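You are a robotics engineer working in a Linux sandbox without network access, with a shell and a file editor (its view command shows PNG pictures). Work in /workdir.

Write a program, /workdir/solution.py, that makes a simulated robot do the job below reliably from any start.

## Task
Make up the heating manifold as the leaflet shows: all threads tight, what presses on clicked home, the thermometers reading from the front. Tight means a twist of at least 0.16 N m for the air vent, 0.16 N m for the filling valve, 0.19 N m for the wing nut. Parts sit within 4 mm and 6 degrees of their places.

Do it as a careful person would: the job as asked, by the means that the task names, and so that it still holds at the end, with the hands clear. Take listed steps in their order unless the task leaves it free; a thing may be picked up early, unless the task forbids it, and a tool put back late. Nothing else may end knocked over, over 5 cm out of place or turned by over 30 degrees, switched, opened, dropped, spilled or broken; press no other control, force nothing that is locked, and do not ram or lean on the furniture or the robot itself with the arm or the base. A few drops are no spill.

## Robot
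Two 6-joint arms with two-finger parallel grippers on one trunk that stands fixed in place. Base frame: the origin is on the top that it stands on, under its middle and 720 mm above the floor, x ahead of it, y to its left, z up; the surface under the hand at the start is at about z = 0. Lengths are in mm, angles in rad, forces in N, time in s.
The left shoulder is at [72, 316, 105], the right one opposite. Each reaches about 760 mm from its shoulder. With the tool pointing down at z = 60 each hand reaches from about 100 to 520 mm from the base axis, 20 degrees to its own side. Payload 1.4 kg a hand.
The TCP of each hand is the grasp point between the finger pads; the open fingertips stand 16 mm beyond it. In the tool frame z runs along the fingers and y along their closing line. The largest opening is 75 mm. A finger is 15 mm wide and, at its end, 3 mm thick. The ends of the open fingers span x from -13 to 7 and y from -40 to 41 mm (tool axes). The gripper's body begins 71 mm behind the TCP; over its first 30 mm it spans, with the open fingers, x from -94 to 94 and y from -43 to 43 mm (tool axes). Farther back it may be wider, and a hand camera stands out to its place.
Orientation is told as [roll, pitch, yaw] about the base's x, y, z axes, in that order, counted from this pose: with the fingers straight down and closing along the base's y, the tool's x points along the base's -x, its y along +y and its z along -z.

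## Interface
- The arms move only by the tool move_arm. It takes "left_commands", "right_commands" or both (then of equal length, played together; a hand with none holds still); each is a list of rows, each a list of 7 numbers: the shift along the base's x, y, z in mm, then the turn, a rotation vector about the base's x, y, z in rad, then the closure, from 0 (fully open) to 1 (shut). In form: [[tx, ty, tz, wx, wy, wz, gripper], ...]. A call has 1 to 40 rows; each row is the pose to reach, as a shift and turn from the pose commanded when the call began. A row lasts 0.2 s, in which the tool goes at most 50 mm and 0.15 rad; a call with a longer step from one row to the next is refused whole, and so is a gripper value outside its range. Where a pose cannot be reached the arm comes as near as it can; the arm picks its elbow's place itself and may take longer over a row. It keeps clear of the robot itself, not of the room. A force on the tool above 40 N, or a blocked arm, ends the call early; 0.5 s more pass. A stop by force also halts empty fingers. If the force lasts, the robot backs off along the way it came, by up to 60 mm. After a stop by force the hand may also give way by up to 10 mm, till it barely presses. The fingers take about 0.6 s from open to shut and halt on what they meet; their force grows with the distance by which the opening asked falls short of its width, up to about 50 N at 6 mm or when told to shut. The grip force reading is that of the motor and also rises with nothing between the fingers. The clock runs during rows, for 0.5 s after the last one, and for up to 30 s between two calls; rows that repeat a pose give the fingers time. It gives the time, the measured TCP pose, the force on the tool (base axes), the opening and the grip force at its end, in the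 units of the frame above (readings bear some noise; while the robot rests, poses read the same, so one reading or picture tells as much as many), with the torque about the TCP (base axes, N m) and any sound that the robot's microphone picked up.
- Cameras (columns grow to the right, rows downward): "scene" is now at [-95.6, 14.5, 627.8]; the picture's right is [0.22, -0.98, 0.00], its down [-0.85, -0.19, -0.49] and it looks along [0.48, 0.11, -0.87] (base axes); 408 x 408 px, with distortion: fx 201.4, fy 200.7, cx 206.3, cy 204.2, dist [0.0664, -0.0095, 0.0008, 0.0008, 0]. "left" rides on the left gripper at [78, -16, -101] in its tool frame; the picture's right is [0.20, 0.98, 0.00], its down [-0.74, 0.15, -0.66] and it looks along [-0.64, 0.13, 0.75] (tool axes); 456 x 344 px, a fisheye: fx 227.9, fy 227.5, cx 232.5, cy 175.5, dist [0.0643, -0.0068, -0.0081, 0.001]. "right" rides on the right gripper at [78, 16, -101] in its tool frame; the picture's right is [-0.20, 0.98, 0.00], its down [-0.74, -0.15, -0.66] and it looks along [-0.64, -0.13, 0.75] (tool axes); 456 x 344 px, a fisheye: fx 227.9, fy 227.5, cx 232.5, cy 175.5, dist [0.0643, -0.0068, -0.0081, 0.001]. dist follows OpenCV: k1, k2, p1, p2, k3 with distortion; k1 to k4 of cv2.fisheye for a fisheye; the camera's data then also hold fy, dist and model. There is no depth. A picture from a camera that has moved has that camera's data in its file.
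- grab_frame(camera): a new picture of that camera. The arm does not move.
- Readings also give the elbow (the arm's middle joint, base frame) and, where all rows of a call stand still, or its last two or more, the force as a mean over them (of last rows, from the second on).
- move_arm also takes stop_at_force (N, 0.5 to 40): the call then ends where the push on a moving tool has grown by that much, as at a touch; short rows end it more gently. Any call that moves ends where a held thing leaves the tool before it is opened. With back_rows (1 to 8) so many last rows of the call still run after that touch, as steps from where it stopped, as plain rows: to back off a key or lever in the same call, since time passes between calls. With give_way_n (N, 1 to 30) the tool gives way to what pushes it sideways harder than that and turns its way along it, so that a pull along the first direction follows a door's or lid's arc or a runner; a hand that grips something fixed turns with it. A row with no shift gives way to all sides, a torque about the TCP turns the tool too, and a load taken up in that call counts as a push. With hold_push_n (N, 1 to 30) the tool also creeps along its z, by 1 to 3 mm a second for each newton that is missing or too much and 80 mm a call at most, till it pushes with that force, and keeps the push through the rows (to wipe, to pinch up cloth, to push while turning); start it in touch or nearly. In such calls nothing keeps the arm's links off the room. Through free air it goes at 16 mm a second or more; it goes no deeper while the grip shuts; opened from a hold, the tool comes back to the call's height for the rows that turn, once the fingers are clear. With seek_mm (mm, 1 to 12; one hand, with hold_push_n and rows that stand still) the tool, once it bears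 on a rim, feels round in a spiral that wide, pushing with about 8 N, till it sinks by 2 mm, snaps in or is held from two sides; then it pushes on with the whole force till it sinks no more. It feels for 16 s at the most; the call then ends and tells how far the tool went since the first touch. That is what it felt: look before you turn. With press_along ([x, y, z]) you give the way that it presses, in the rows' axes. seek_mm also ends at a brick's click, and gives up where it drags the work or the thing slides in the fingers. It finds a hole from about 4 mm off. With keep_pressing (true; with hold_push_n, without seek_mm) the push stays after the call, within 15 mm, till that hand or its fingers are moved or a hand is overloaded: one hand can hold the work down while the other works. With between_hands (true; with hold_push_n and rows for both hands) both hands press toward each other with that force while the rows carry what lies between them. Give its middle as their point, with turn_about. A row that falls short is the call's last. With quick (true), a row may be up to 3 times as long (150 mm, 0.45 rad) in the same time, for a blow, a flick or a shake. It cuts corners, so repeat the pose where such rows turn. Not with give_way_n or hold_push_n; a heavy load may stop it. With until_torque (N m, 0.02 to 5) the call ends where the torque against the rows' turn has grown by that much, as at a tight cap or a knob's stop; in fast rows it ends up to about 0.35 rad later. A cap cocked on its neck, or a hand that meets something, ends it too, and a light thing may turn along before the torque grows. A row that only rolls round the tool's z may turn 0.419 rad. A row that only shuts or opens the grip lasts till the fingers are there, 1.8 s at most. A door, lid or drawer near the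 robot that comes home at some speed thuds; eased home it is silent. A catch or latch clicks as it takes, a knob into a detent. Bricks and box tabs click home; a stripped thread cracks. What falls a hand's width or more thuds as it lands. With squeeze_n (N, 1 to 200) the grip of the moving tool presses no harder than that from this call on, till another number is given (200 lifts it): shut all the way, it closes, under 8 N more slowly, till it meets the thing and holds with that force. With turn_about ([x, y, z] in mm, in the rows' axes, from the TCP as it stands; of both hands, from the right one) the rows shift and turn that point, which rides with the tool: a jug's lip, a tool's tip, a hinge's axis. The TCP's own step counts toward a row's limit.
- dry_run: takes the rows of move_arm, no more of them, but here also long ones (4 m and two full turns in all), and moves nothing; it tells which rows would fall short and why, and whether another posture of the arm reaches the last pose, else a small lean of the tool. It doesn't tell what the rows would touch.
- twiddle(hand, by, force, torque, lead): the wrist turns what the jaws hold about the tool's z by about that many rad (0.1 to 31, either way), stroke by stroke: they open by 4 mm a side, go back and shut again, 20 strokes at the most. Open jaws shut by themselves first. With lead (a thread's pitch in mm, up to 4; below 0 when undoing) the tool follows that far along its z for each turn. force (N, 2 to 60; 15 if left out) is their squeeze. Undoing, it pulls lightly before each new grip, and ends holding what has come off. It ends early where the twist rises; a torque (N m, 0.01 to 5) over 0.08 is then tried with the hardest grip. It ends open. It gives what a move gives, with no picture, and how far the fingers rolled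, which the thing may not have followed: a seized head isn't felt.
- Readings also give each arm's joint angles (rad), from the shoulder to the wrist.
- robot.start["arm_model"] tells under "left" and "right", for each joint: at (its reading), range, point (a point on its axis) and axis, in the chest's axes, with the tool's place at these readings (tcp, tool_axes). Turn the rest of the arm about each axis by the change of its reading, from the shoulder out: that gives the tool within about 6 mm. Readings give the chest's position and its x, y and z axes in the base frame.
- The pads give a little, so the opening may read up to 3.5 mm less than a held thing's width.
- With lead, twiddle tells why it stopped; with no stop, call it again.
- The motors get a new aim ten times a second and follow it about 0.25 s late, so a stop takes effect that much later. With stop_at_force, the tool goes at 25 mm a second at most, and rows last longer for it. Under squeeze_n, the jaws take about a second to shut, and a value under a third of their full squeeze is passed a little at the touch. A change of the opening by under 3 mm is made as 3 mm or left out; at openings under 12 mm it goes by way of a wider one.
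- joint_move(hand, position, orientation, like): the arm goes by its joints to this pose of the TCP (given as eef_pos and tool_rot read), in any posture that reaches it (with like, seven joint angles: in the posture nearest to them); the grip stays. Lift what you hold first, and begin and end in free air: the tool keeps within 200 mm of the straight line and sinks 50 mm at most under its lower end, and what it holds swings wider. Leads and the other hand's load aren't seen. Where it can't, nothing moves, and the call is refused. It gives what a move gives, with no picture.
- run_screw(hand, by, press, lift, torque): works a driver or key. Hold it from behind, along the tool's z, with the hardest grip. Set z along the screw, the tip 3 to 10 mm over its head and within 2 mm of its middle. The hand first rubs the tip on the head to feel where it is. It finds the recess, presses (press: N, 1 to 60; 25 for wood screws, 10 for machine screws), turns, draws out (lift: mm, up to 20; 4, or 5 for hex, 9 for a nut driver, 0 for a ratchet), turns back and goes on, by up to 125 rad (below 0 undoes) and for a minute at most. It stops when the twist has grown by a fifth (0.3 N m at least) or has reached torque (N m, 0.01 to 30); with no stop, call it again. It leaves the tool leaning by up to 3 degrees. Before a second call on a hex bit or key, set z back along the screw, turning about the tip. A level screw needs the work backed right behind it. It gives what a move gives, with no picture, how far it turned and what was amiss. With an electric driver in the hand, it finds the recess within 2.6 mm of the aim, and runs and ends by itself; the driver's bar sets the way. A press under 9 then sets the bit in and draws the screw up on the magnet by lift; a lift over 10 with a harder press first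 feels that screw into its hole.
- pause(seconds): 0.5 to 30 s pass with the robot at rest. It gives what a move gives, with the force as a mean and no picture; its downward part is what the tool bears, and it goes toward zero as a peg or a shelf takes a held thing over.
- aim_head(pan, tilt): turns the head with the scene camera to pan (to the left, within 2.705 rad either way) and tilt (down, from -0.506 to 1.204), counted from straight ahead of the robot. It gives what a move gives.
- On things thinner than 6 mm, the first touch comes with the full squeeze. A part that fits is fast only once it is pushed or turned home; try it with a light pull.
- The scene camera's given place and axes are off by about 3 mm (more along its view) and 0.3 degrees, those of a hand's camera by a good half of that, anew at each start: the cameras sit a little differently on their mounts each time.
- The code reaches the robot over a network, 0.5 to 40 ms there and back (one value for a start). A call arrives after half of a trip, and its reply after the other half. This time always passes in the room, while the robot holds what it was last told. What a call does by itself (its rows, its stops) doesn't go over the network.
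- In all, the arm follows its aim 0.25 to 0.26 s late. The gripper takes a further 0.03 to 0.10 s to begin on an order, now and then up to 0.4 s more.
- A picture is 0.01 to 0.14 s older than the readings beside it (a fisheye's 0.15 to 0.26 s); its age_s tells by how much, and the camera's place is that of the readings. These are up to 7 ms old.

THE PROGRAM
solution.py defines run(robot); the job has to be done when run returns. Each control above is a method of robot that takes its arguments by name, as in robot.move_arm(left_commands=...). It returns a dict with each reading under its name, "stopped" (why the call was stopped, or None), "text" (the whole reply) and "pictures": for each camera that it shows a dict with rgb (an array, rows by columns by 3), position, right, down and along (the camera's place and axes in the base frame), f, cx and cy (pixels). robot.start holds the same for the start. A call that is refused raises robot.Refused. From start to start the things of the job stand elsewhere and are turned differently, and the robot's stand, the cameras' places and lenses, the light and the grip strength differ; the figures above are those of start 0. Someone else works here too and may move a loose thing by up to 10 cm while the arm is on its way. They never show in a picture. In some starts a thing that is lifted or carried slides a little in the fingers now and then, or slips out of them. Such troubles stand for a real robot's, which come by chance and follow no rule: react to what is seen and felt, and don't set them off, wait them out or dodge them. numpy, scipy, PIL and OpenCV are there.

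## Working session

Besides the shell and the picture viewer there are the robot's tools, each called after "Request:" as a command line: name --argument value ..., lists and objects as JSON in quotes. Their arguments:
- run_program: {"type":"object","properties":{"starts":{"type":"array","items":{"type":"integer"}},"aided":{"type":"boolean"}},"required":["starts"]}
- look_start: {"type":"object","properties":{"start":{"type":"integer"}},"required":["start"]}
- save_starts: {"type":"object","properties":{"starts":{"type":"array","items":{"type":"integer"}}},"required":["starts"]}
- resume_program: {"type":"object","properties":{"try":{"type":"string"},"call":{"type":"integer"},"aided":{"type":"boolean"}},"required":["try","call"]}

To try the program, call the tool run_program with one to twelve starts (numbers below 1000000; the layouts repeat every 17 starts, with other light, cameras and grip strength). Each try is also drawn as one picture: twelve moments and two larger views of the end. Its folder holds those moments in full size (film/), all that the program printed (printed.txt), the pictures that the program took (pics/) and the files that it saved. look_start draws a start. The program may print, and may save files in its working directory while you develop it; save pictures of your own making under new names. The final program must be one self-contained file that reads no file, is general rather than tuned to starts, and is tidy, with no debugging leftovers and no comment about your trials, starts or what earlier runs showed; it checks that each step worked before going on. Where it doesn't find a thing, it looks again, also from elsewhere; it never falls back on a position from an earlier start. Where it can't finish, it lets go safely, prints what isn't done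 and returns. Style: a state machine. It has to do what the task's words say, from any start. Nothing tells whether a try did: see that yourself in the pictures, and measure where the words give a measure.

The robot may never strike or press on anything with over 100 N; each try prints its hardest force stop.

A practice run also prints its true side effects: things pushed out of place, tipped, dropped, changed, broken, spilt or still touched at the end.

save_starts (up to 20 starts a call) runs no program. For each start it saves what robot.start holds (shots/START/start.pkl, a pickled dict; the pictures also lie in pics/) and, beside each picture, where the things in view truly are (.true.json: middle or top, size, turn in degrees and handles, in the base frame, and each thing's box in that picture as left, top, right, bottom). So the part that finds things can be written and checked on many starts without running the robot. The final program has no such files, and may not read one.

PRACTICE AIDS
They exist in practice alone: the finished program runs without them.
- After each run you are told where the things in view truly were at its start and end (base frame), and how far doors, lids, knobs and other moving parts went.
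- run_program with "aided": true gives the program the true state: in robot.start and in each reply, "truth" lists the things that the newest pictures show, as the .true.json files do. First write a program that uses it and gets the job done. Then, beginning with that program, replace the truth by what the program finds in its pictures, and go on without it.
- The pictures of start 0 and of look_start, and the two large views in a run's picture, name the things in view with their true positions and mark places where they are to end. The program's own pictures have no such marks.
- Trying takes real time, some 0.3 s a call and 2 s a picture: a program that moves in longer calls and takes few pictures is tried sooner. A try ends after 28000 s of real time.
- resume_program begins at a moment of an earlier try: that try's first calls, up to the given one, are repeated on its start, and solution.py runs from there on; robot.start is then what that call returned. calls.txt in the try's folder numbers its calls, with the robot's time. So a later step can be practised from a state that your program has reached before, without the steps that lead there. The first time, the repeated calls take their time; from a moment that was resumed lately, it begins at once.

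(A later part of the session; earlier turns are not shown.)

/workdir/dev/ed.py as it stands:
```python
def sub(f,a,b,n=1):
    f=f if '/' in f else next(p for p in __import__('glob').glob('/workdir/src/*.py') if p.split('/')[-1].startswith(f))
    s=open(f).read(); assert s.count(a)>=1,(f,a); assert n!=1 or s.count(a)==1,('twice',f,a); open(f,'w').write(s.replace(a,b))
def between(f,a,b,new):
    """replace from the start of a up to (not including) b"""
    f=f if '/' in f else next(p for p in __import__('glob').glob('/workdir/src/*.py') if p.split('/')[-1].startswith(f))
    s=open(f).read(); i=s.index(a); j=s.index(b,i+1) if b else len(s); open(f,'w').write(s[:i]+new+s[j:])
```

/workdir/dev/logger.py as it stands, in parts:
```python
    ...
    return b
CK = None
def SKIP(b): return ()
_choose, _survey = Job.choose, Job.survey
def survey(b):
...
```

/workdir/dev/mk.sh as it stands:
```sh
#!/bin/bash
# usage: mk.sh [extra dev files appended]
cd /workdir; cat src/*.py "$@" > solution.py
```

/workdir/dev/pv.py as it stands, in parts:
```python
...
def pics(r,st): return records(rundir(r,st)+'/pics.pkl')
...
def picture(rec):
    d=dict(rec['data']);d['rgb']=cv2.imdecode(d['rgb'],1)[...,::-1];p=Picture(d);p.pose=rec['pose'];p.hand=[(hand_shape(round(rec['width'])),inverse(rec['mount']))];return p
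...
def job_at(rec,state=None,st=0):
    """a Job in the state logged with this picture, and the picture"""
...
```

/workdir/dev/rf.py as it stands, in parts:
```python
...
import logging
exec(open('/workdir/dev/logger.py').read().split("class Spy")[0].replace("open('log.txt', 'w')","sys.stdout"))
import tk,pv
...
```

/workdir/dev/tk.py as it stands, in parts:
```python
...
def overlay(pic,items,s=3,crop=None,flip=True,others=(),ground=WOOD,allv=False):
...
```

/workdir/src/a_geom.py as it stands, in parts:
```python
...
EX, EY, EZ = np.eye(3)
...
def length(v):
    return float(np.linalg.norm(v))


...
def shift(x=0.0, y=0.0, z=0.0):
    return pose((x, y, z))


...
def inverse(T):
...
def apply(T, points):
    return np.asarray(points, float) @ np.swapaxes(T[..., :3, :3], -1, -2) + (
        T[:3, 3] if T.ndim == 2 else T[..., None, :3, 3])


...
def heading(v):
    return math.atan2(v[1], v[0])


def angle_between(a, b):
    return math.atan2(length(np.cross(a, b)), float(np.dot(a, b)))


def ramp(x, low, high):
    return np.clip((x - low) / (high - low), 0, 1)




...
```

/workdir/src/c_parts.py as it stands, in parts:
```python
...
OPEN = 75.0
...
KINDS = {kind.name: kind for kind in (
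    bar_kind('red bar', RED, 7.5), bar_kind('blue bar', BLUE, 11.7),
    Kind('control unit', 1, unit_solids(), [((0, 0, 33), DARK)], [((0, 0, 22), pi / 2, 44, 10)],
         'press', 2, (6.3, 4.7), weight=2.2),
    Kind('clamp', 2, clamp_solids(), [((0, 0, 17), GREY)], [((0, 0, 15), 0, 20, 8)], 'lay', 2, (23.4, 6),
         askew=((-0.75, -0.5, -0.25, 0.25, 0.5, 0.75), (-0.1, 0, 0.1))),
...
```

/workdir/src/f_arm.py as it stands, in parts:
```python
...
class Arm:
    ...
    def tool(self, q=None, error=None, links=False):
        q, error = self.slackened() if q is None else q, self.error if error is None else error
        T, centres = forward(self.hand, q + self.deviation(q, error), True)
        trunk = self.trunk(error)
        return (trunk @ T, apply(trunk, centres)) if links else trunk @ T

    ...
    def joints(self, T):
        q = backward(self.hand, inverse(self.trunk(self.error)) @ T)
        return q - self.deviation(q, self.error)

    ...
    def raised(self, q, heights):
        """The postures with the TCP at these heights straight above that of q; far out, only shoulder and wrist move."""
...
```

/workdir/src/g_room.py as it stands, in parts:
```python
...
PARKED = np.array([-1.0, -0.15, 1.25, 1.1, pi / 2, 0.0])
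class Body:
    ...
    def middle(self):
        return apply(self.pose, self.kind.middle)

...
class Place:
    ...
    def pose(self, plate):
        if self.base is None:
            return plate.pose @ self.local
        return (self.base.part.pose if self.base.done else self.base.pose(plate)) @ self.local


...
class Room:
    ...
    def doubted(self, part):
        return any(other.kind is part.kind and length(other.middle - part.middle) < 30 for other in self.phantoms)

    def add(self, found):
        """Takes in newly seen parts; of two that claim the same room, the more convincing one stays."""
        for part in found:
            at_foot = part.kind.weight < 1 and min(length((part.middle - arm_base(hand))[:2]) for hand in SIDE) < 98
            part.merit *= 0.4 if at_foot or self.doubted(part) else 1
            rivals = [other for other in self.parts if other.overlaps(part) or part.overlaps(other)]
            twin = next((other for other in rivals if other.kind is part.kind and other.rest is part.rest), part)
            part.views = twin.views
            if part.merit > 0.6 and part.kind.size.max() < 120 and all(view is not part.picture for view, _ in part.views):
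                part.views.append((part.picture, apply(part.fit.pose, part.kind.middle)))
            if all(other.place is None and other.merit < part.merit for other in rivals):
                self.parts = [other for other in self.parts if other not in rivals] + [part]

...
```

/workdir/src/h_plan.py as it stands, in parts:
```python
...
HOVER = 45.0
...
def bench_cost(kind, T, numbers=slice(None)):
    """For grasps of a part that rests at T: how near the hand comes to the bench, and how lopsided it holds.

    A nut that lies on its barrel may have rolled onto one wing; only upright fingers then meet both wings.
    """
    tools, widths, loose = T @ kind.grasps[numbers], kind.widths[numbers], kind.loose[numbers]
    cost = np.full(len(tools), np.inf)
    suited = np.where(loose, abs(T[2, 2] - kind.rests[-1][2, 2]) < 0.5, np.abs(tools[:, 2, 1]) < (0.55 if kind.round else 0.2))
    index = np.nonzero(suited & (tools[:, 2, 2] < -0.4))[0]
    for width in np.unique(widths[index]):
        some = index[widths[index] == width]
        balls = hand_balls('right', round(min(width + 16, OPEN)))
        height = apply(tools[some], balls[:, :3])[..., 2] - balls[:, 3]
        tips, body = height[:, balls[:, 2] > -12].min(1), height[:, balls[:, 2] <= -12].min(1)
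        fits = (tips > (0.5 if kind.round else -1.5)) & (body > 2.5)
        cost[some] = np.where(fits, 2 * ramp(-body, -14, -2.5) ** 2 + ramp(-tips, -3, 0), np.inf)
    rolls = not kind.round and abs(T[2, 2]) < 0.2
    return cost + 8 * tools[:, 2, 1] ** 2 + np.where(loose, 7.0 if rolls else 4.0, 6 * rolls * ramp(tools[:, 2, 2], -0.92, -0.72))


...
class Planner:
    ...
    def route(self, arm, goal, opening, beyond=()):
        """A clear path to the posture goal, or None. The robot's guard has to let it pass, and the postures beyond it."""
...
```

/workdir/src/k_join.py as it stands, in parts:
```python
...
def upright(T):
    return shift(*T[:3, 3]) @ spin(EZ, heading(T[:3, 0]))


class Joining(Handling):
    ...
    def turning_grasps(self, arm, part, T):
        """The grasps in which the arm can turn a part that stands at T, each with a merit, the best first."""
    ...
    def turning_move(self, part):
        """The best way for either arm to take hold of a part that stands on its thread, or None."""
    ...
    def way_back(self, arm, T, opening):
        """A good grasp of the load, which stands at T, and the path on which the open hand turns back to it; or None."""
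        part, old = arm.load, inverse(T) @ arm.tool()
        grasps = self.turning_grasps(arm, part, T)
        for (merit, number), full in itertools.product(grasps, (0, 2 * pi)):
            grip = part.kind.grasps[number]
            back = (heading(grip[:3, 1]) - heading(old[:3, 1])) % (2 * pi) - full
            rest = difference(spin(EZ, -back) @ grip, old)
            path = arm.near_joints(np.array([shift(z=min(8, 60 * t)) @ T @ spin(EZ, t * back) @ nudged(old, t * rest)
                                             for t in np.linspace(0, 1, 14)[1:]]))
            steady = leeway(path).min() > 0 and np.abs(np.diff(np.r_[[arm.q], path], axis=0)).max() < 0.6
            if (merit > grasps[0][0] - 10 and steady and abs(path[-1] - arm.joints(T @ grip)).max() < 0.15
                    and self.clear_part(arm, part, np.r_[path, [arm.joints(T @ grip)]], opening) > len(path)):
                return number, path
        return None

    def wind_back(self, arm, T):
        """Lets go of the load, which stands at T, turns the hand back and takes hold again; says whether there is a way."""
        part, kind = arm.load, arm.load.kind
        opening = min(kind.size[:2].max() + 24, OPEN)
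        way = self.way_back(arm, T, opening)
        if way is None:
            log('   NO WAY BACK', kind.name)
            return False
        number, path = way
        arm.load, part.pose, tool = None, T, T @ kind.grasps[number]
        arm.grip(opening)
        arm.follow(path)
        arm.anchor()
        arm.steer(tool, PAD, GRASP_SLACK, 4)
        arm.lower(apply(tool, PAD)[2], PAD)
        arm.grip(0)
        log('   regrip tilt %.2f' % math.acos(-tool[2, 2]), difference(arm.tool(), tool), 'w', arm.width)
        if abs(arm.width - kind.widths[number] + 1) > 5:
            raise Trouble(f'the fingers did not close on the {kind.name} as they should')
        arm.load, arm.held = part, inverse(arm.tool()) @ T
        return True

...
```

```bash
cd /workdir/dev; cat > t91.py <<'E'
from pv import *
ims=[]
for st,n in ((38,336),(36,472),(42,361),(34,429)):
    P=pics(19,st);S=next(p for p in P if p['n']>=n and p['state'])['state']
    print(st,'leaflet',S['leaflet'][:3,3].round(),round(heading(S['leaflet'][:3,0]),2),[(T[:3,3].round(),round(m,2)) for k,T,m,_,_ in S['parts'] if k=='clamp'])
    T=max((T for k,T,m,_,_ in S['parts'] if k=='clamp'),key=lambda T:T[0,3]+T[1,3])
    def sc(p):
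        q=apply(inverse(p['pose']),T[:3,3]);return length(q)+300*angle_between(q,EZ)
    rec=min((p for p in P if p['n']<n),key=sc);pic=picture(rec)
    ims.append(overlay(pic,[(KINDS['clamp'].shape,inverse(pic.pose)@T)],2,100,allv=True))
cv2.imwrite('../v/a.png',np.hstack(ims)[...,::-1])
E
python3 t91.py
```

```text
38 leaflet [ 610. -166.    0.] 0.01 [(array([ 451., -464.,   -0.]), np.float64(0.94)), (array([ 575., -476.,    0.]), np.float64(0.93)), (array([735., 279.,  -0.]), np.float64(0.51))]
36 leaflet [594. -63.   0.] -0.07 [(array([ 495., -422.,    0.]), np.float64(0.99)), (array([ 242., -523.,    0.]), np.float64(0.75)), (array([742., 198.,   0.]), np.float64(0.51)), (array([399., 566.,  -0.]), np.float64(0.42))]
42 leaflet [606.  51.   0.] 0.0 [(array([ 328., -346.,    0.]), np.float64(0.84)), (array([ 616., -383.,    0.]), np.float64(0.76)), (array([725., 498.,   0.]), np.float64(0.46))]
34 leaflet [601.   1.   0.] 0.09 [(array([ 383., -282.,   -2.]), np.float64(0.93)), (array([ 478., -273.,    0.]), np.float64(0.98)), (array([717., 481.,  -0.]), np.float64(0.46))]Traceback (most recent call last):
  File "/workdir/dev/t91.py", line 11, in <module>
    cv2.imwrite('../v/a.png',np.hstack(ims)[...,::-1])
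                             ~~~~~~~~~^^^^^
    return _nx.concatenate(arrs, 1, dtype=dtype, casting=casting)
           ~~~~~~~~~~~~~~~^^^^^^^^^^^^^^^^^^^^^^^^^^^^^^^^^^^^^^^
ValueError: all the input array dimensions except for the concatenation axis must match exactly, but along dimension 0, the array at index 0 has size 400 and the array at index 1 has size 398
```

View /workdir/v/a.png

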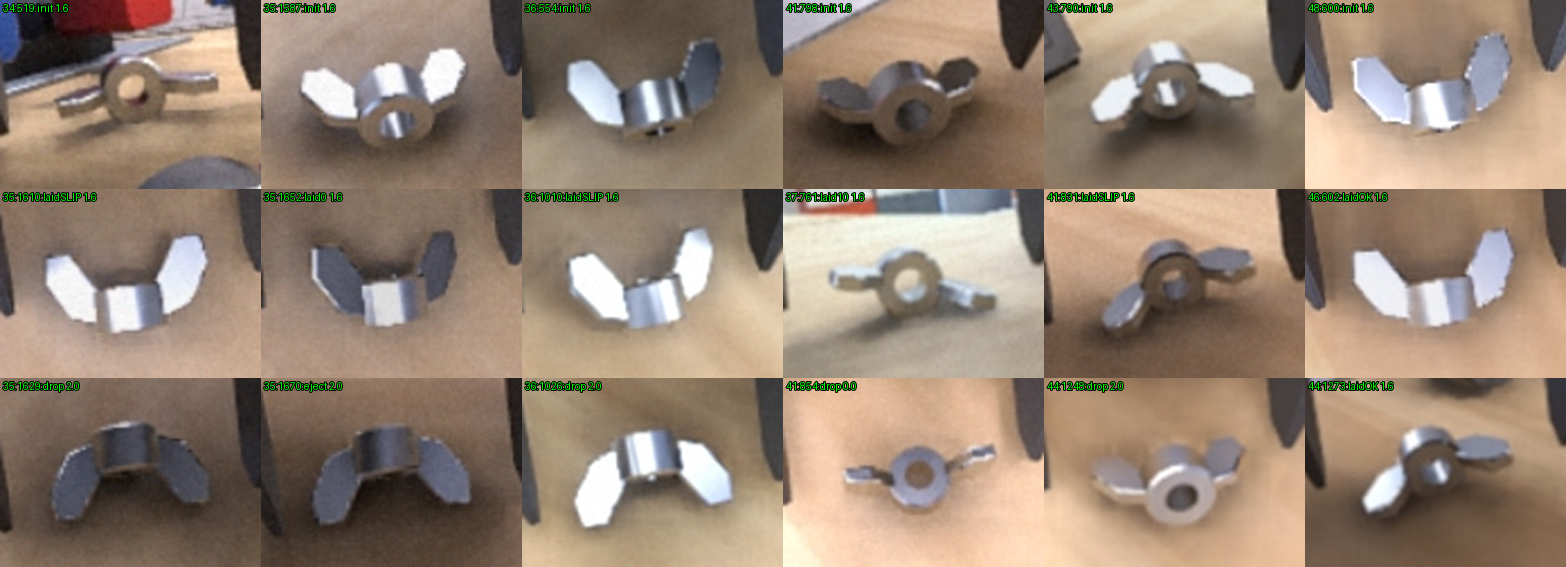

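```bash
cd /workdir/dev; sed -i 's/cv2.imwrite(.*/cv2.imwrite("..\/v\/a.png",np.hstack([cv2.resize(np.ascontiguousarray(i),(300,300)) for i in ims])[...,::-1])/' t91.py; python3 t91.py >/dev/null; ls ../shots | head -30 | tr '\n' ' '; python3 - <<'E'
import json,glob
out={}
for f in glob.glob('/workdir/shots/*/**/*.true.json',recursive=True):
    st=f.split('/')[3];d=json.load(open(f))
    L=d if isinstance(d,list) else d.get('things') or d.get('truth') or list(d.values())[0]
    for t in L:
        p=t.get('middle') or t.get('top')
        if p and p[0]>600 and 'leaflet' not in t['name']: out[(st,t['name'])]=[round(v) for v in p]
for k,v in sorted(out.items(),key=lambda kv:-kv[1][0])[:12]: print(k,v)
E
```

```text
0 1 10 11 12 13 14 15 16 2 3 4 5 6 7 8 9 
```

View /workdir/v/a.png

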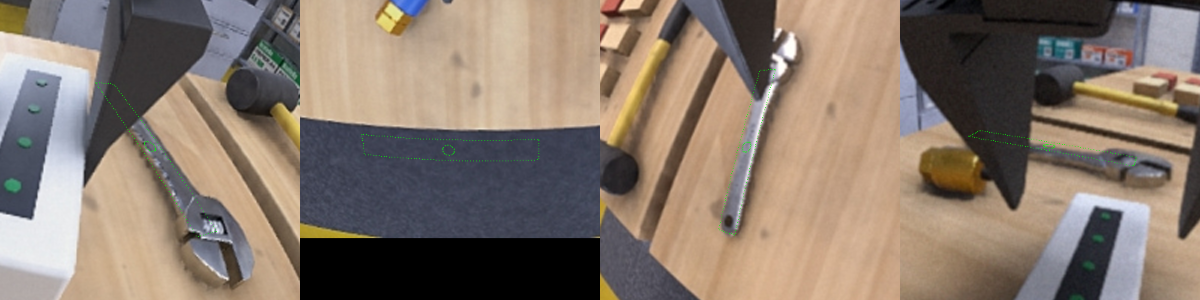

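```bash
cd /workdir/dev; f=$(find ../shots/0 -name '*.true.json' | head -1); head -c 500 $f; echo; grep -h SURVEYED ../runs/01[5-9]_start*/log.txt | tr ' ' '\n' | grep -E '^[a-z]+\(' | awk -F'[(,)]' '$2>640 || $3>590 || $3<-590 {print $1,$2,$3,$4}' | sort -k1,1 -k4,4n | awk '{printf "%s(%s,%s)%s ",$1,$2,$3,$4}'; echo; echo low-merit clamps; grep -h SURVEYED ../runs/01[5-9]_start*/log.txt | tr ' ' '\n' | grep -E '^clamp\(' | awk -F'[(,)]' '$4<0.8 {printf "(%s,%s)%s ",$2,$3,$4}'
```

```text
{"time_s": 0.0, "things": [{"name": "red-ended bar", "centre": [202.0, 432.0, 26.0], "size": [382.0, 59.0, 52.0], "yaw": -78.0, "tilt": 0, "foot_top_z": [0.0, 52.0], "box": [48, 185, 165, 204]}, {"name": "blue-ended bar", "centre": [109.0, 13.0, 26.0], "size": [382.0, 59.0, 52.0], "yaw": -93.0, "tilt": 0, "foot_top_z": [0.0, 52.0], "box": [161, 220, 287, 268]}, {"name": "clamp", "centre": [449.0, -227.0, 9.0], "size": [20.0, 156.0, 17.0], "yaw": 5.0, "tilt": 0, "foot_top_z": [0.0, 17.0], "box": 
actua(432,-681)0.37 actua(698,-423)0.44 actua(601,-594)0.55 actua(585,-602)0.57 actua(358,-627)0.63 actua(379,-656)0.68 actua(348,-627)0.70 actua(438,-649)0.79 actua(472,-635)0.83 actua(260,-634)0.84 actua(246,-610)0.88 actua(322,-637)0.89 actua(384,-658)0.90 actua(252,-613)0.91 actua(353,-602)0.96 clamp(722,401)0.41 clamp(724,595)0.44 clamp(722,601)0.45 clamp(723,390)0.45 clamp(717,481)0.46 clamp(725,498)0.46 clamp(722,-284)0.48 clamp(734,279)0.51 clamp(741,198)0.51 clamp(720,287)0.52 clamp(711,543)0.59 clamp(371,647)0.62 clamp(397,-612)0.82 clamp(663,-473)0.83 clamp(674,-336)0.94 nut(762,354)0.35 nut(729,409)0.37 nut(738,316)0.39 nut(737,302)0.41 nut(215,-619)0.43 nut(736,297)0.43 nut(761,192)0.43 nut(776,195)0.44 nut(663,-408)0.47 nut(686,-515)0.49 nut(471,-633)0.52 nut(738,346)0.55 nut(666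,-569)0.67 nut(466,-629)0.71 nut(537,-680)0.94 nut(331,-642)0.99 
low-merit clamps
(371,647)0.62 (403,-306)0.49 (603,-491)0.38 (443,-463)0.67 (387,-471)0.72 (722,401)0.41 (722,601)0.45 (411,-335)0.76 (460,-557)0.76 (720,287)0.52 (711,543)0.59 (575,544)0.58 (382,-470)0.56 (722,-284)0.48 (723,390)0.45 (717,481)0.46 (242,-523)0.75 (741,198)0.51 (398,566)0.42 (582,-503)0.79 (734,279)0.51 (724,595)0.44 (616,-382)0.76 (725,498)0.46 (170,-385)0.70 (323,-495)0.76 
```

```bash
cd /workdir/dev; python3 - <<'E'
import json,glob,collections
out=collections.defaultdict(dict)
for f in glob.glob('/workdir/shots/*/**/*.true.json',recursive=True):
    st=int(f.split('/')[3]);d=json.load(open(f))
    for t in d['things']:
        p=t.get('centre') or t.get('top')
        if p: out[t['name']][(st,round(p[0]),round(p[1]))]=1
for k,v in out.items():
    L=sorted(v,key=lambda a:-a[1]);print(k,len(L),'maxx',L[:3],'y',min(a[2] for a in L),max(a[2] for a in L))
E
```

```text
red-ended bar 17 maxx [(13, 256, 167), (4, 239, 96), (14, 238, 118)] y -5 439
blue-ended bar 17 maxx [(12, 253, -345), (11, 248, -354), (10, 246, -366)] y -474 13
clamp 34 maxx [(14, 670, -344), (12, 663, -463), (8, 613, -378)] y -613 -119
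control unit 17 maxx [(5, 596, 456), (16, 595, 261), (4, 595, 213)] y 106 456
wing nut 31 maxx [(11, 696, -526), (13, 672, -411), (10, 662, -567)] y -643 -52
flow meter 68 maxx [(13, 463, 278), (0, 455, 278), (6, 441, 228)] y 59 536
actuator 65 maxx [(11, 708, -431), (16, 626, -340), (14, 595, -593)] y -678 -71
red thermometer 17 maxx [(3, 529, 201), (0, 521, 276), (7, 519, 195)] y 54 361
blue thermometer 4 maxx [(16, 440, 296), (4, 434, 145), (15, 405, 180)] y 145 296
air vent 1 maxx [(15, 562, 283)] y 283 283
filling valve 1 maxx [(15, 474, 216)] y 216 216
```

```bash
cd /workdir; cat > /tmp/e1.py <<'E'
from ed import *
sub('g_room','''        """Takes in newly seen parts; of two that claim the same room, the more convincing one stays."""
''','''        """Takes in newly seen parts; of two that claim the same room, the more convincing one stays.

        Little credit goes to what may be a piece of an arm's foot, or of a steel tool at the back of the bench.
        """
''')
sub('g_room','''            part.merit *= 0.4 if at_foot or self.doubted(part) else 1
''','''            part.merit *= 0.4 if at_foot or self.doubted(part) else 1
            part.merit *= 1 if part.kind.round else 1 - 0.7 * ramp(part.middle[0], 698, 715)
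''')
sub('h_plan','''    return cost + 8 * tools[:, 2, 1] ** 2 + np.where(loose, 7.0 if rolls else 4.0, 6 * rolls * ramp(tools[:, 2, 2], -0.92, -0.72))
''','''    cost += np.where(loose, 4 + 3 * rolls + np.maximum(widths - kind.widths[0], 0) / 25, 6 * rolls * ramp(tools[:, 2, 2], -0.92, -0.72))
    return cost + 8 * tools[:, 2, 1] ** 2
''')
E
PYTHONPATH=dev python3 /tmp/e1.py; cd dev; python3 p2.py 19 48 369 'right clamp' | cut -c1-100; python3 p2.py 19 46 439 'right clamp' | cut -c1-100;  python3 p2.py 19 48 399 'right clamp' | cut -c1-100; cat t80.py; cat p1.py
```

```text
clamp [ 674. -336.    9.] yaw 1.33 lean 0.00 cost 17.62 iters 15 0s
    right 0 [ 674. -336.    0.] yaw 1.33 lean 0.00 fam 61 w 38 L tilt 0.80 c 7.50  q [-0.16  1.09  0
    right 46 [ 255. -375.    0.] yaw 1.05 lean 0.00 fam 61 w 38 L tilt 0.80 c 5.41 toll 4.70 q [-0.7
    right 46 [ 255. -375.    0.] yaw 1.05 lean 0.00 fam 16 w 20  tilt 0.00 c 0.00 toll 4.70 q [-0.16
    right -1 [ 405. -167.   47.] yaw 0.00 lean 0.00 fam 16 w 20  tilt 0.00 c 0.00  q [0.34 0.56 1.33
clamp [ 429. -327.    8.] yaw 3.13 lean 0.01 cost 0.0 iters 3 0s
    right 0 [ 429. -327.   -1.] yaw 3.13 lean 0.01 fam 17 w 20  tilt 0.01 c 0.00  q [-0.06  0.61  1.
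    right -1 [ 405. -167.   47.] yaw 0.00 lean 0.00 fam 17 w 20  tilt 0.00 c 0.00  q [ 0.42  0.24  1
clamp [ 663. -474.    9.] yaw 1.33 lean 0.00 cost 19.08 iters 15 0s
    right 0 [ 663. -474.   -0.] yaw 1.33 lean 0.00 fam 306 w 50 L tilt 0.73 c 8.32  q [-0.2   1.14  
    right 30 [ 205. -425.    0.] yaw 1.05 lean 0.00 fam 306 w 50 L tilt 0.73 c 5.99 toll 4.77 q [-0.
    right 30 [ 205. -425.    0.] yaw 1.05 lean 0.00 fam 16 w 20  tilt 0.00 c 0.00 toll 4.77 q [-0.5 
    right -1 [ 403. -274.   47.] yaw -0.00 lean 0.00 fam 16 w 20  tilt 0.00 c 0.00  q [0.07 0.43 1.5
clamp [ 322. -496.    8.] yaw 1.46 lean 0.00 cost 0.0 iters 3 0s
    right 0 [ 322. -496.   -0.] yaw 1.46 lean 0.00 fam 17 w 20  tilt 0.00 c 0.00  q [-0.76  0.35  1.
    right -1 [ 403. -274.   47.] yaw -0.00 lean 0.00 fam 17 w 20  tilt 0.00 c 0.00  q [ 0.09  0.1   
clamp [ 447. -398.   10.] yaw 1.91 lean 0.00 cost 0.0 iters 3 0s
    right 0 [ 447. -398.    1.] yaw 1.91 lean 0.00 fam 17 w 20  tilt 0.00 c 0.00  q [-0.33  0.64  1.
    right -1 [ 405. -167.   47.] yaw 0.00 lean 0.00 fam 17 w 20  tilt 0.00 c 0.00  q [ 0.42  0.24  1
clamp [ 480. -245.    7.] yaw 0.01 lean 0.00 cost 15.26 iters 97 1s
    right 0 [ 480. -245.   -2.] yaw 0.01 lean 0.00 fam 51 w 40 L tilt 0.19 c 5.64  q [0.08 0.58 1.49
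    right 118 [ 280. -300.    0.] yaw 2.62 lean 0.00 fam 51 w 40 L tilt 0.20 c 5.26 toll 4.36 q [ 0.
    right 118 [ 280. -300.    0.] yaw 2.62 lean 0.00 fam 17 w 20  tilt 0.00 c 0.00 toll 4.36 q [-0.0
    right -1 [ 405. -167.   47.] yaw 0.00 lean 0.00 fam 17 w 20  tilt 0.00 c 0.00  q [ 0.42  0.24  1
from pv import *
for a in sys.argv[1:]:
    st,n=map(int,a.split(':'))
    rec=[p for p in pics(19,st) if p['n']<=n][-1];b,arm,pic=job_at(rec,st=st)
    part=arm.load;kind=part.kind;place=b.place
    T=upright(arm.tool()@arm.held);T=shift(*(place.pose(b.room.plate)-T)[:2,3])@T;old=inverse(T)@arm.tool()
    usable = np.nonzero(~kind.loose & (kind.grasps[:, 2, 2] < -0.85))[0]
    grips, opening = kind.grasps[usable], min(kind.size[:2].max() + 24, OPEN)
    q, count = b.strokes(arm, T, grips)
    merit = (np.minimum(count, 38) - 30 * (1 + grips[:, 2, 2]) - 8 * np.ptp(q[:, :25, :3], axis=1).sum(1) - 14 * (kind.widths[usable] < kind.widths[0]) - 50 * (count < 5))
    print(a,kind.name,arm.hand,T[:3,3].round(),'dist',length((T[:3,3]-arm_base(arm.hand))[:2]).__round__(),'q',arm.q.round(2),'tilt %.2f'%math.acos(-old[2,2]),'clear now',b.room.clearance(arm,arm.q[None],opening,part).round(1))
    out=[]
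    for k in np.argsort(-merit)[:60]:
        back = (heading(grips[k][:3, 1]) - heading(old[:3, 1]) + 0.8) % (2 * pi) - 0.8
        rest = difference(spin(EZ, -back) @ grips[k], old)
        path = arm.joints(np.array([shift(z=min(8, 60 * t)) @ T @ spin(EZ, t * back) @ nudged(old, t * rest) for t in np.linspace(0, 1, 14)[1:]]))
        c=b.room.clearance(arm,np.r_[path,q[k,:1]],opening,part)
        out.append('n%d t%.1f b%.1f L%.2f(j%d) c%.0f@%d'%(count[k],math.acos(-grips[k][2,2]),back,leeway(path).min(),np.minimum(path-LOWEST,HIGHEST-path).min(0).argmin(),c.min(),c.argmin()))
    print('  ',' | '.join(out[:3]+out[11::16]))
"""offline planner test on surveyed layouts"""
from pv import *
def goals(plate): return [(p.kind.name,p.pose(Body(None,plate))) for p in leaflet_places()]
def test(st,L):
    s0=pickle.load(open(f'/workdir/shots/{st%17}/start.pkl','rb'));b=Bench(type('R',(),dict(start=s0)));room=b.room
    room.plate=Body(b.plate,L['plate']);room.leaflet=Body(LEAFLET,L['leaflet']);room.parts=[Body(KINDS[p[0]].shape,p[1],KINDS[p[0]],1) for p in L['parts']]
    for a in b.arms: a.q=PARKED.copy()
    out=['shadow: '+' '.join('%s %d'%(p.kind.name,d) for p in room.parts for d in [room.from_bars(apply(p.pose,p.kind.hull)).min()] if d<32)]
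    for n,goal in goals(L['plate']):
        C=[p for p in room.parts if p.kind.name==n and p.place is None]
        if not C: out.append(n+' none');continue
        part=C[0];txt=n+' (%d,%d)'%tuple(part.middle[:2]);t=time.time()
        for k in range(5):
            m=b.planner.plan(part,goal)
            if m is None: txt+=' FAIL';break
            m.final=m.stops is None;m.targets=goal@part.kind.turns if m.final else np.array([shift(z=-apply(T,part.shape.corners)[:,2].min())@T for T in m.stops]);G=part.kind.grasps[m.number];i,c=b.planner.placing(m.arm,part,m.targets,G,part.kind.widths[m.number],m.final)
            if i is None: txt+=' NOPLACE';break
            i=m.targets[i]
            txt+=' | %s %.1f t%d>%d'%(m.arm.hand[0],m.cost,np.degrees(np.arccos(-(part.pose@G)[2,2])),np.degrees(np.arccos(-(i@G)[2,2])))+'L'*int(part.kind.loose[m.number]);part.pose=i;part.pose=part.settled(part.middle+EZ)
            if m.final: break
            txt+=' (%d,%d)'%tuple(part.middle[:2])
        part.pose=goal;part.place=1;out.append(txt+' %.0fs'%(time.time()-t))
    return out
if __name__=='__main__':
    for a in sys.argv[1:]:
        r,st=a.split(':');print(a);print('\n'.join(test(int(st),pickle.load(open(rundir(r,int(st))+'/state.pkl','rb')))))
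```

```bash
cd /workdir/dev; cat > t92.py <<'E'
from pv import *
for a in sys.argv[1:]:
    st,n=map(int,a.split(':'))
    rec=[p for p in pics(19,st) if p['n']<=n][-1];b,arm,pic=job_at(rec,st=st)
    part=arm.load;kind=part.kind;place=b.place
    T=upright(arm.tool()@arm.held);T=shift(*(place.pose(b.room.plate)-T)[:2,3])@T
    t0=time.time();w=b.way_back(arm,T,min(kind.size[:2].max()+24,OPEN));t1=time.time()
    g=b.turning_grasps(arm,part,T)
    print(a,kind.name,arm.hand,T[:3,3].round(),'way',w and (w[0],round(math.acos(-kind.grasps[w[0]][2,2]),2)),'%.1fs'%(t1-t0),'best',[(round(m),n) for m,n in g[:3]])
    arm.load=None;part.pose=T;part.place=place;place.part=part
    for x in b.arms: x.q=PARKED.copy()
    t0=time.time();m=b.turning_move(part);print('   move',m and (m.arm.hand,m.number,round(m.cost,1),m.opening),'%.1fs'%(time.time()-t0))
    if m:
        q=m.arm.joints(T@kind.grasps[m.number]);t0=time.time();p=b.planner.route(m.arm,m.arm.raised(q,[HOVER])[0],m.opening);print('   route',p and len(p),'%.1fs'%(time.time()-t0))
E
for st in 34 35 36 39 41 44 48; do grep -E "no room to turn" ../runs/019_start$st/log.txt | awk -v s=$st '{printf "%s:%s ",s,$2}'; done > /tmp/nrt; cat /tmp/nrt; echo; python3 t92.py $(cat /tmp/nrt)
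```

```text
34:1821 34:2116 34:2468 35:2429 36:3084 36:3107 36:3126 36:3144 39:5588 39:7354 39:7579 39:7599 39:7619 39:7639 41:1097 44:1328 48:1735 
34:1821 filling valve left [ 346. -105.   62.] way (np.int64(338), 0.52) 0.1s best [(10, np.int64(338)), (8, np.int64(361)), (6, np.int64(360))]
   move ('right', np.int64(418), np.float64(-9.0), np.float64(52.0)) 0.5s
   route 1 0.0s
34:2116 air vent right [ 453. -104.   60.] way (np.int64(423), 0.13) 0.2s best [(35, np.int64(423)), (35, np.int64(422)), (32, np.int64(421))]
   move ('right', np.int64(423), np.float64(-8.5), np.float64(55.0)) 0.3s
   route 1 0.0s
34:2468 air vent right [ 453. -104.   60.] way (np.int64(414), 0.13) 0.2s best [(35, np.int64(414)), (35, np.int64(413)), (32, np.int64(412))]
   move ('right', np.int64(414), np.float64(-8.5), np.float64(55.0)) 0.3s
   route 1 0.0s
35:2429 wing nut right [404.  71.  74.] way (np.int64(105), 0.39) 0.0s best [(-11, np.int64(105)), (-15, np.int64(103))]
   move ('left', np.int64(109), np.float64(-5.4), np.float64(40.0)) 0.2s
   route 1 0.0s
36:3084 air vent left [528. 135.  63.] way (np.int64(360), 0.39) 0.1s best [(16, np.int64(360)), (12, np.int64(407)), (12, np.int64(336))]
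   move ('left', np.int64(360), np.float64(-3.6), np.float64(55.0)) 0.2s
   route 1 0.0s
36:3107 air vent left [528. 135.  63.] way (np.int64(360), 0.39) 0.1s best [(14, np.int64(360)), (12, np.int64(407)), (11, np.int64(336))]
   move ('left', np.int64(360), np.float64(-3.3), np.float64(55.0)) 0.2s
   route 1 0.0s
36:3126 air vent left [528. 135.  63.] way (np.int64(361), 0.39) 0.1s best [(16, np.int64(361)), (13, np.int64(337)), (13, np.int64(384))]
   move ('left', np.int64(361), np.float64(-3.7), np.float64(55.0)) 0.2s
   route 1 0.0s
36:3144 air vent left [536. 131.  64.] way (np.int64(361), 0.39) 0.1s best [(11, np.int64(361)), (11, np.int64(337)), (9, np.int64(360))]
   move ('left', np.int64(361), np.float64(-2.3), np.float64(55.0)) 0.2s
   route 1 0.0s
39:5588 wing nut left [414.  21.  74.] way (np.int64(109), 0.13) 0.0s best [(-1, np.int64(109)), (-3, np.int64(107)), (-14, np.int64(105))]
   move ('right', np.int64(32), np.float64(-1.7), np.float64(66.0)) 0.1s
   route 1 0.0s
39:7354 filling valve left [359. -22.  58.] way (np.int64(423), 0.13) 0.2s best [(27, np.int64(423)), (26, np.int64(399)), (25, np.int64(422))]
   move ('right', np.int64(431), np.float64(-9.0), np.float64(52.0)) 0.5s
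   route 1 0.0s
39:7579 air vent right [470. -13.  61.] way (np.int64(369), 0.39) 0.1s best [(14, np.int64(369)), (11, np.int64(345)), (8, np.int64(368))]
   move ('right', np.int64(369), np.float64(-3.1), np.float64(55.0)) 0.3s
   route 1 0.0s
39:7599 air vent right [470. -13.  61.] way (np.int64(369), 0.39) 0.1s best [(14, np.int64(369)), (11, np.int64(345)), (8, np.int64(368))]
   move ('right', np.int64(369), np.float64(-3.1), np.float64(55.0)) 0.4s
   route 1 0.0s
39:7619 air vent right [470. -13.  60.] way (np.int64(369), 0.39) 0.1s best [(10, np.int64(369)), (8, np.int64(345)), (8, np.int64(391))]
   move ('right', np.int64(369), np.float64(-2.2), np.float64(55.0)) 0.4s
   route 1 0.0s
39:7639 air vent right [470. -13.  58.] way (np.int64(347), 0.52) 0.1s best [(12, np.int64(347)), (10, np.int64(370)), (10, np.int64(393))]
   move ('right', np.int64(347), np.float64(-2.6), np.float64(55.0)) 0.4s
   route 1 0.0s
41:1097 wing nut right [402.  67.  71.] way (np.int64(105), 0.39) 0.0s best [(-11, np.int64(105)), (-16, np.int64(103))]
   move ('left', np.int64(109), np.float64(-5.4), np.float64(40.0)) 0.2s
   route 1 0.0s
44:1328 wing nut right [403. -28.  74.] way (np.int64(108), 0.13) 0.0s best [(1, np.int64(108)), (-3, np.int64(106)), (-13, np.int64(104))]
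   move ('right', np.int64(108), np.float64(-0.2), np.float64(40.0)) 0.1s
   route 1 0.0s
48:1735 wing nut right [404.  73.  65.] way (np.int64(104), 0.39) 0.0s best [(-9, np.int64(104))]
   move ('left', np.int64(34), np.float64(-5.9), np.float64(66.0)) 0.3s
   route 1 0.0s
```

```bash
cd /workdir; cat > /tmp/e1.py <<'E'
from ed import *
sub('k_join','''        """A good grasp of the load, which stands at T, and the path on which the open hand turns back to it; or None."""
        part, old = arm.load, inverse(T) @ arm.tool()
        grasps = self.turning_grasps(arm, part, T)
        for (merit, number), full in itertools.product(grasps, (0, 2 * pi)):
''','''        """A good grasp of the load, which stands at T, and the path on which the open hand turns back to it.

        Gives None if there is none, or if the other arm would do far better.
        """
        part, old = arm.load, inverse(T) @ arm.tool()
        part.pose, grasps = T, self.turning_grasps(arm, part, T)
        move = self.turning_move(part) if grasps and grasps[0][0] < 14 and part.place.threaded else None
        if move is not None and move.arm is not arm and -4 * move.cost > grasps[0][0] + 12:
            return None
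        for (merit, number), full in itertools.product(grasps, (0, 2 * pi)):
''')
sub('k_join','''        arm.load, part.pose, tool = None, T, T @ kind.grasps[number]
''','''        arm.load, tool = None, T @ kind.grasps[number]
''')
sub('/workdir/dev/logger.py',"CK = None\n","CK = None\nMOST_TIME = 7000\n")
E
PYTHONPATH=dev python3 /tmp/e1.py; dev/mk.sh dev/logger.py; python3 -m pyflakes solution.py 2>&1 | head; cat dev/fake.py
```

```text
python3.13: No module named pyflakes
"""offline stand-in robot: python3 dev/fake.py START [program]"""
import sys,os,pickle,json,glob,time
sys.path.insert(0,'/workdir/dev')
from tk import *
COL={WOOD:(205,172,140),RED:(190,35,30),BLUE:(40,80,200),BRASS:(200,160,60),WHITE:(235,235,235),DARK:(45,45,48),STEEL:(185,185,188),GREY:(150,150,152),HAND:(35,35,35),CHROME:(120,120,125),HOLE:(120,120,120),ANY:(170,170,170)}
NAMES={'red-ended bar':'red bar','blue-ended bar':'blue bar'}
def layout(st):
    f=f'/workdir/v/layouts.pkl'
    L=pickle.load(open(f,'rb')) if os.path.exists(f) else {}
    if st%17 in L: return L[st%17]
    from crops import truth
    parts=[]
    for t in truth(st):
        n=NAMES.get(t['name'],t['name'])
        if n not in KINDS: continue
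        if 'thermo' in n: t['yaw']+=90
        k=KINDS[n];rest=k.rests[-1] if len(k.rests)>1 and abs(t['centre'][2]-k.middle[2])>1.9 or n=='wing nut' else k.rests[0]
        m=apply(rest,k.middle);parts.append((n,shift(t['centre'][0],t['centre'][1])@spin(EZ,np.radians(t['yaw']+90*('bar' in n or 'unit' in n or 'clamp' in n)))@shift(-m[0],-m[1])@rest))
    y={0:55,1:-46,4:-150}[st%17]
    return dict(plate=shift(402,y),leaflet=shift(605,y-20),parts=parts)
class Thing:
    def __init__(s,n,T): s.kind=KINDS[n];s.shape=s.kind.shape;s.pose=T;s.hand=None;s.fixed=False
class Fake:
    class Refused(Exception): pass
    def __init__(s,st):
        s.rng=np.random.default_rng(st);s.s0=pickle.load(open(f'/workdir/shots/{st%17}/start.pkl','rb'));L=layout(st)
        s.things=[Thing(*p[:2]) for p in L['parts']];s.plate=L['plate'];s.fixed=[(Shape(plate_solids()),L['plate']),(LEAFLET,L['leaflet'])]
        s.t=0;s.pan=0.222;s.arm={}
        for h in SIDE:
            a=Arm(type('R',(),dict(start=s.s0)),h);a.error=USUAL_ERROR+np.r_[s.rng.normal(size=6),np.random.default_rng(st).normal(size=9)]*ERROR_SPREAD*.6
            a.nominal=a.mount;a.mount=nudged(a.mount,s.rng.normal(size=6)*[1.5,1.5,1.5,.002,.002,.002]);a.cmd=forward(h,a.q);a.moment=np.zeros(3);s.arm[h]=a
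        s.rays={};s.start=s.reply();s.start['pictures']=s.s0['pictures'];s.clock=time.process_time()
    def reply(s,stopped=None,text=''):
        o=dict(stopped=stopped,text=text,t=s.t)
        for h,a in s.arm.items():
            T=forward(h,a.q);o.update({h+'_joint angles':np.insert(a.q,2,0).round(3),h+'_eef_pos':T[:3,3].round(1),h+'_tool_rot':np.round(roll_pitch_yaw(T),3),h+'_width':a.width,h+'_force':s.rng.normal(size=3)*.5,h+'_mean force':s.rng.normal(size=3)*.2,h+'_moment':a.moment,h+'_grasp_force':20.0*any(t.hand==h for t in s.things)})
        if getattr(s,'heard',None): o['heard']=s.heard;s.heard=None
        s.clock=time.process_time();return o
    def think(s): s.t+=min(30,time.process_time()-s.clock)
    def step(s,h,T):
        a=s.arm[h];aim=backward(h,T)
        if leeway(aim)<0: return 'falls short'
        fr=FRICTION+s.rng.normal(size=6)*.003;q=np.clip(a.q,aim-fr,aim+fr);q=np.where(np.abs(aim-a.aim)>1e-3,q,a.q);a.aim=aim
        q0=a.q;a.sense=np.clip(a.sense+(q-a.q)/PLAY,-1,1);a.q=q;a.cmd=T;a.moment=np.zeros(3)
        for t in s.things:
            if t.hand==h:
                P=inverse(s.plate)@a.tool()@t.held;pl=min((p for p in leaflet_places() if p.kind is t.kind),key=lambda p:length((p.pose(Body(None,np.eye(4)))-P)[:2,3]));S=pl.pose(Body(None,np.eye(4)));off=length((S-P)[:2,3])
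                if off<12:
                    t.inside=getattr(t,'inside',False) and P[2,3]<S[2,3]+t.kind.entry or off<1.3
                    if t.inside and t.kind.joint=='screw': t.turned=getattr(t,'turned',0)-wrap(heading((a.tool()@t.held)[:3,0])-heading(t.pose[:3,0]));a.moment[2]=.7*(t.turned>8)
                    fl=S[2,3]+(t.kind.entry if not t.inside else max(0,5-getattr(t,'turned',0)) if t.kind.joint=='screw' else 0)
                    if t.inside and t.kind.joint=='press' and P[2,3]<fl-15: s.heard='snap'
                    for _ in range(3):
                        pen=fl-(inverse(s.plate)@a.tool()@t.held)[2,3]
                        if pen>0: a.q=a.q+np.eye(6)[1]*pen/a.sink(a.q,t.held[:3,3])
                    if t.inside and P[2,3]<fl+1:
                        for _ in range(2): a.q=a.q+np.r_[0,0,0,np.linalg.lstsq(a.rates(a.q,t.held[:3,3])[:2,3:5],(s.plate@S-a.tool()@t.held)[:2,3],rcond=None)[0],0]
        tool=a.tool()
        for t in s.things:
            if t.hand==h: t.pose=tool@t.held
        P=hand_balls(h,round(a.width));p=apply(tool,P[:,:3]);g=(p[:,2]-P[:,3]).min();w='table'
        for sh,B,n in [(*f,'fixture') for f in s.fixed]+[(t.shape,t.pose,t.kind.name) for t in s.things if t.hand!=h]:
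            d=(sh.distance(apply(inverse(B),p),40)-P[:,3]).min()
            if d<g: g,w=d,n
        if g<-1.5: print('   FAKE: %s hand %.1f into %s at t=%.0f'%(h,g,w,s.t))
    def grip(s,h,w):
        a=s.arm[h];tool=a.tool();mine=[t for t in s.things if t.hand==h]
        if mine:
            t=mine[0]
            if w>a.width+1: t.hand=None;a.width=w;s.release(t)
            return
        if w<a.width:
            for t in s.things:
                p=apply(inverse(tool)@t.pose,t.shape.skin(3000)[0]) if length(t.pose[:3,3]-tool[:3,3])<220 else np.zeros((0,3))
                p=p[(p[:,2]<14)&(p[:,2]>-20)&(p[:,0]<7)&(p[:,0]>-3-(14-p[:,2]))&(np.abs(p[:,1])<a.width/2+2)]
                if len(p) and np.ptp(p[:,1])>w:
                    off=(p[:,1].max()+p[:,1].min())/2*(not t.fixed);t.held=shift(y=-off)@inverse(tool)@t.pose;t.hand=h;a.width=np.ptp(p[:,1])-1.5
                    print('   FAKE: took',t.kind.name,'off %.1f'%off);return
        a.width=w
    def release(s,t):
        P=inverse(s.plate)@t.pose;print('   FAKE: let go',t.kind.name,'at',P[:3,3].round(1),'tilt %.2f'%angle_between(P[:3,2],EZ),'yaw %.2f'%heading(P[:3,0]))
        if abs(P[0,3]-25)<120 and abs(P[1,3])<175: t.fixed=True;return
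        if t.pose[2,2]>.9: t.pose=shift(*t.pose[:2,3])@spin(EZ,heading(t.pose[:3,0]))
        else: t.pose[2,3]-=apply(t.pose,t.shape.corners)[:,2].min()
    def move_arm(s,left_commands=None,right_commands=None,**kw):
        s.think();text=''
        for h,rows in (('left',left_commands),('right',right_commands)):
            if rows is None: continue
            rows=np.array(rows,float);assert 1<=len(rows)<=40 and rows[:,6].min()>=0 and rows[:,6].max()<=1
            T0=s.arm[h].cmd;Ts=[T0]+[nudged(T0,r[:6]) for r in rows]
            for A,B in zip(Ts,Ts[1:]):
                d=difference(A,B);assert length(d[:3])<=50 and (length(d[3:])<=.15 or angle_between(A[:3,2],B[:3,2])<.01 and length(d[3:])<=.419),d
            for T,r in zip(Ts[1:],rows):
                s.t+=.2;text=s.step(h,T) or '';s.grip(h,OPEN*(1-r[6]))
                if text: print('   FAKE:',text);break
        s.t+=.5;return s.reply(None,text)
    def dry_run(s,**kw): return dict(text='every row is in reach')
    def joint_move(s,hand,position,orientation,like=None):
        s.think();s.step(hand,reported_pose({hand+'_eef_pos':position,hand+'_tool_rot':orientation},hand));s.t+=1;return s.reply()
    def pause(s,seconds): s.think();s.t+=seconds;return s.reply()
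    def aim_head(s,pan,tilt): s.think();s.pan=pan;s.t+=1;return s.reply()
    def grab_frame(s,camera):
        s.think();d=dict(s.s0['pictures'][camera]);bodies=s.fixed+[(t.shape,t.pose) for t in s.things]
        if camera=='scene':
            C=told=spin(EZ,s.pan-s.s0['head pan, tilt'][0])@Picture(d).pose
        else:
            a=s.arm[camera];C=a.tool()@a.mount;told=forward(camera,a.q)@a.nominal;bodies=bodies+[(hand_shape(round(a.width)),a.tool())]
        if camera not in s.rays:
            p=Picture(d);s.rays[camera]=p.rays(np.stack(np.meshgrid(*[np.arange(n) for n in p.size]),-1).reshape(-1,2))
        rays=s.rays[camera];depth=np.full(len(rays),np.inf);col=np.full(len(rays),WOOD)
        for sh,T in bodies:
            B=inverse(C)@T;c=apply(B,(sh.low+sh.high)/2);r=length(sh.high-sh.low)/2
            i=np.nonzero((c@c-np.maximum(rays@c,0)**2<r*r))[0]
            dd,cc=first_hit([(sh,B)],rays[i]);m=dd<depth[i];depth[i[m]]=dd[m];col[i[m]]=cc[m]
        im=np.array([COL[k] for k in range(ANY+1)],np.float32)[col].reshape(d['rgb'].shape)
        d.update(rgb=np.clip(cv2.GaussianBlur(im,(0,0),.7)+s.rng.normal(size=im.shape)*2,0,255).astype(np.uint8),position=told[:3,3],right=told[:3,0],down=told[:3,1],along=told[:3,2])
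        s.clock=time.process_time();return dict(pictures={camera:d})
if __name__=='__main__':
    import runpy
    st=int(sys.argv[1]);os.makedirs(f'/workdir/v/f{st}',exist_ok=True);os.chdir(f'/workdir/v/f{st}')
    R=Fake(st);runpy.run_path(sys.argv[2] if len(sys.argv)>2 else '/workdir/solution.py')['run'](R)
    print('t',R.t)
    for h,a in R.arm.items(): print('true',h,a.error,a.mount[:3,3])
```

```bash
cd /workdir; cat > dev/lint.py <<'E'
"""undefined and unused names, unused attributes/functions, long lines"""
import ast,sys,builtins,symtable,re,collections
src=open(sys.argv[1]).read();tree=ast.parse(src);top=symtable.symtable(src,'x','exec')
G={s.get_name() for s in top.get_symbols() if s.is_assigned() or s.is_imported() or s.is_namespace()}
def walk(t):
    kids=t.get_children()
    for s in t.get_symbols():
        n=s.get_name()
        if s.is_global() and s.is_referenced() and n not in G and not hasattr(builtins,n): print('undefined',n,'in',t.get_name())
    for c in kids: walk(c)
walk(top)
for f in ast.walk(tree):
    if isinstance(f,ast.FunctionDef):
        st={n.id for n in ast.walk(f) if isinstance(n,ast.Name) and isinstance(n.ctx,ast.Store)}|{a.arg for a in f.args.args}
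        ld={n.id for n in ast.walk(f) if isinstance(n,ast.Name) and isinstance(n.ctx,ast.Load)}
        for n in st-ld-{'_','self'}: print('unused local',n,'in',f.name)
words=collections.Counter(re.findall(r'[A-Za-z_]\w*',src))
for n in ast.walk(tree):
    if isinstance(n,(ast.FunctionDef,ast.ClassDef)) and words[n.name]<2 and n.name not in('run','__init__'): print('unused def',n.name)
for n in G:
    if words[n]<2: print('unused global',n)
S={n.attr for n in ast.walk(tree) if isinstance(n,ast.Attribute) and isinstance(n.ctx,ast.Store)};Ld={n.attr for n in ast.walk(tree) if isinstance(n,ast.Attribute) and isinstance(n.ctx,ast.Load)}
print('attrs never read',S-Ld)
defs={n.name for n in ast.walk(tree) if isinstance(n,ast.FunctionDef)}
own={n.attr for n in ast.walk(tree) if isinstance(n,ast.Attribute) and isinstance(n.value,ast.Name) and n.value.id in('self','arm','part','place','kind','room','picture','move')}
print('attrs never set',own-S-defs)
print('long lines',sum(len(l)>120 for l in src.split('\n')),'max',max(map(len,src.split('\n'))),'lines',src.count('\n'))
E
cat src/*.py > /tmp/all.py; python3 dev/lint.py /tmp/all.py | sort | uniq -c | sort -rn | head -40; (timeout 1500 python3 dev/fake.py 0 > /tmp/fake0.txt 2>&1 &) ; sleep 1
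```

```text
      1 unused local miss in take_hold
      1 undefined log in wind_back
      1 undefined log in take_stock
      1 undefined log in take_hold
      1 undefined log in stroke
      1 undefined log in sight_seat
      1 undefined log in sight_place
      1 undefined log in shift_manifold
      1 undefined log in scrub
      1 undefined log in screw_home
      1 undefined log in run
      1 undefined log in remeasure
      1 undefined log in put_on
      1 undefined log in measure_seated
      1 undefined log in measure_hold
      1 undefined log in lose
      1 undefined log in lay_down
      1 undefined log in enters
      1 undefined log in dial_upright
      1 undefined log in clear
      1 undefined log in choose
      1 undefined log in check
      1 undefined log in bear_down
      1 long lines 66 max 209 lines 2753
      1 attrs never set set()
      1 attrs never read set()
```

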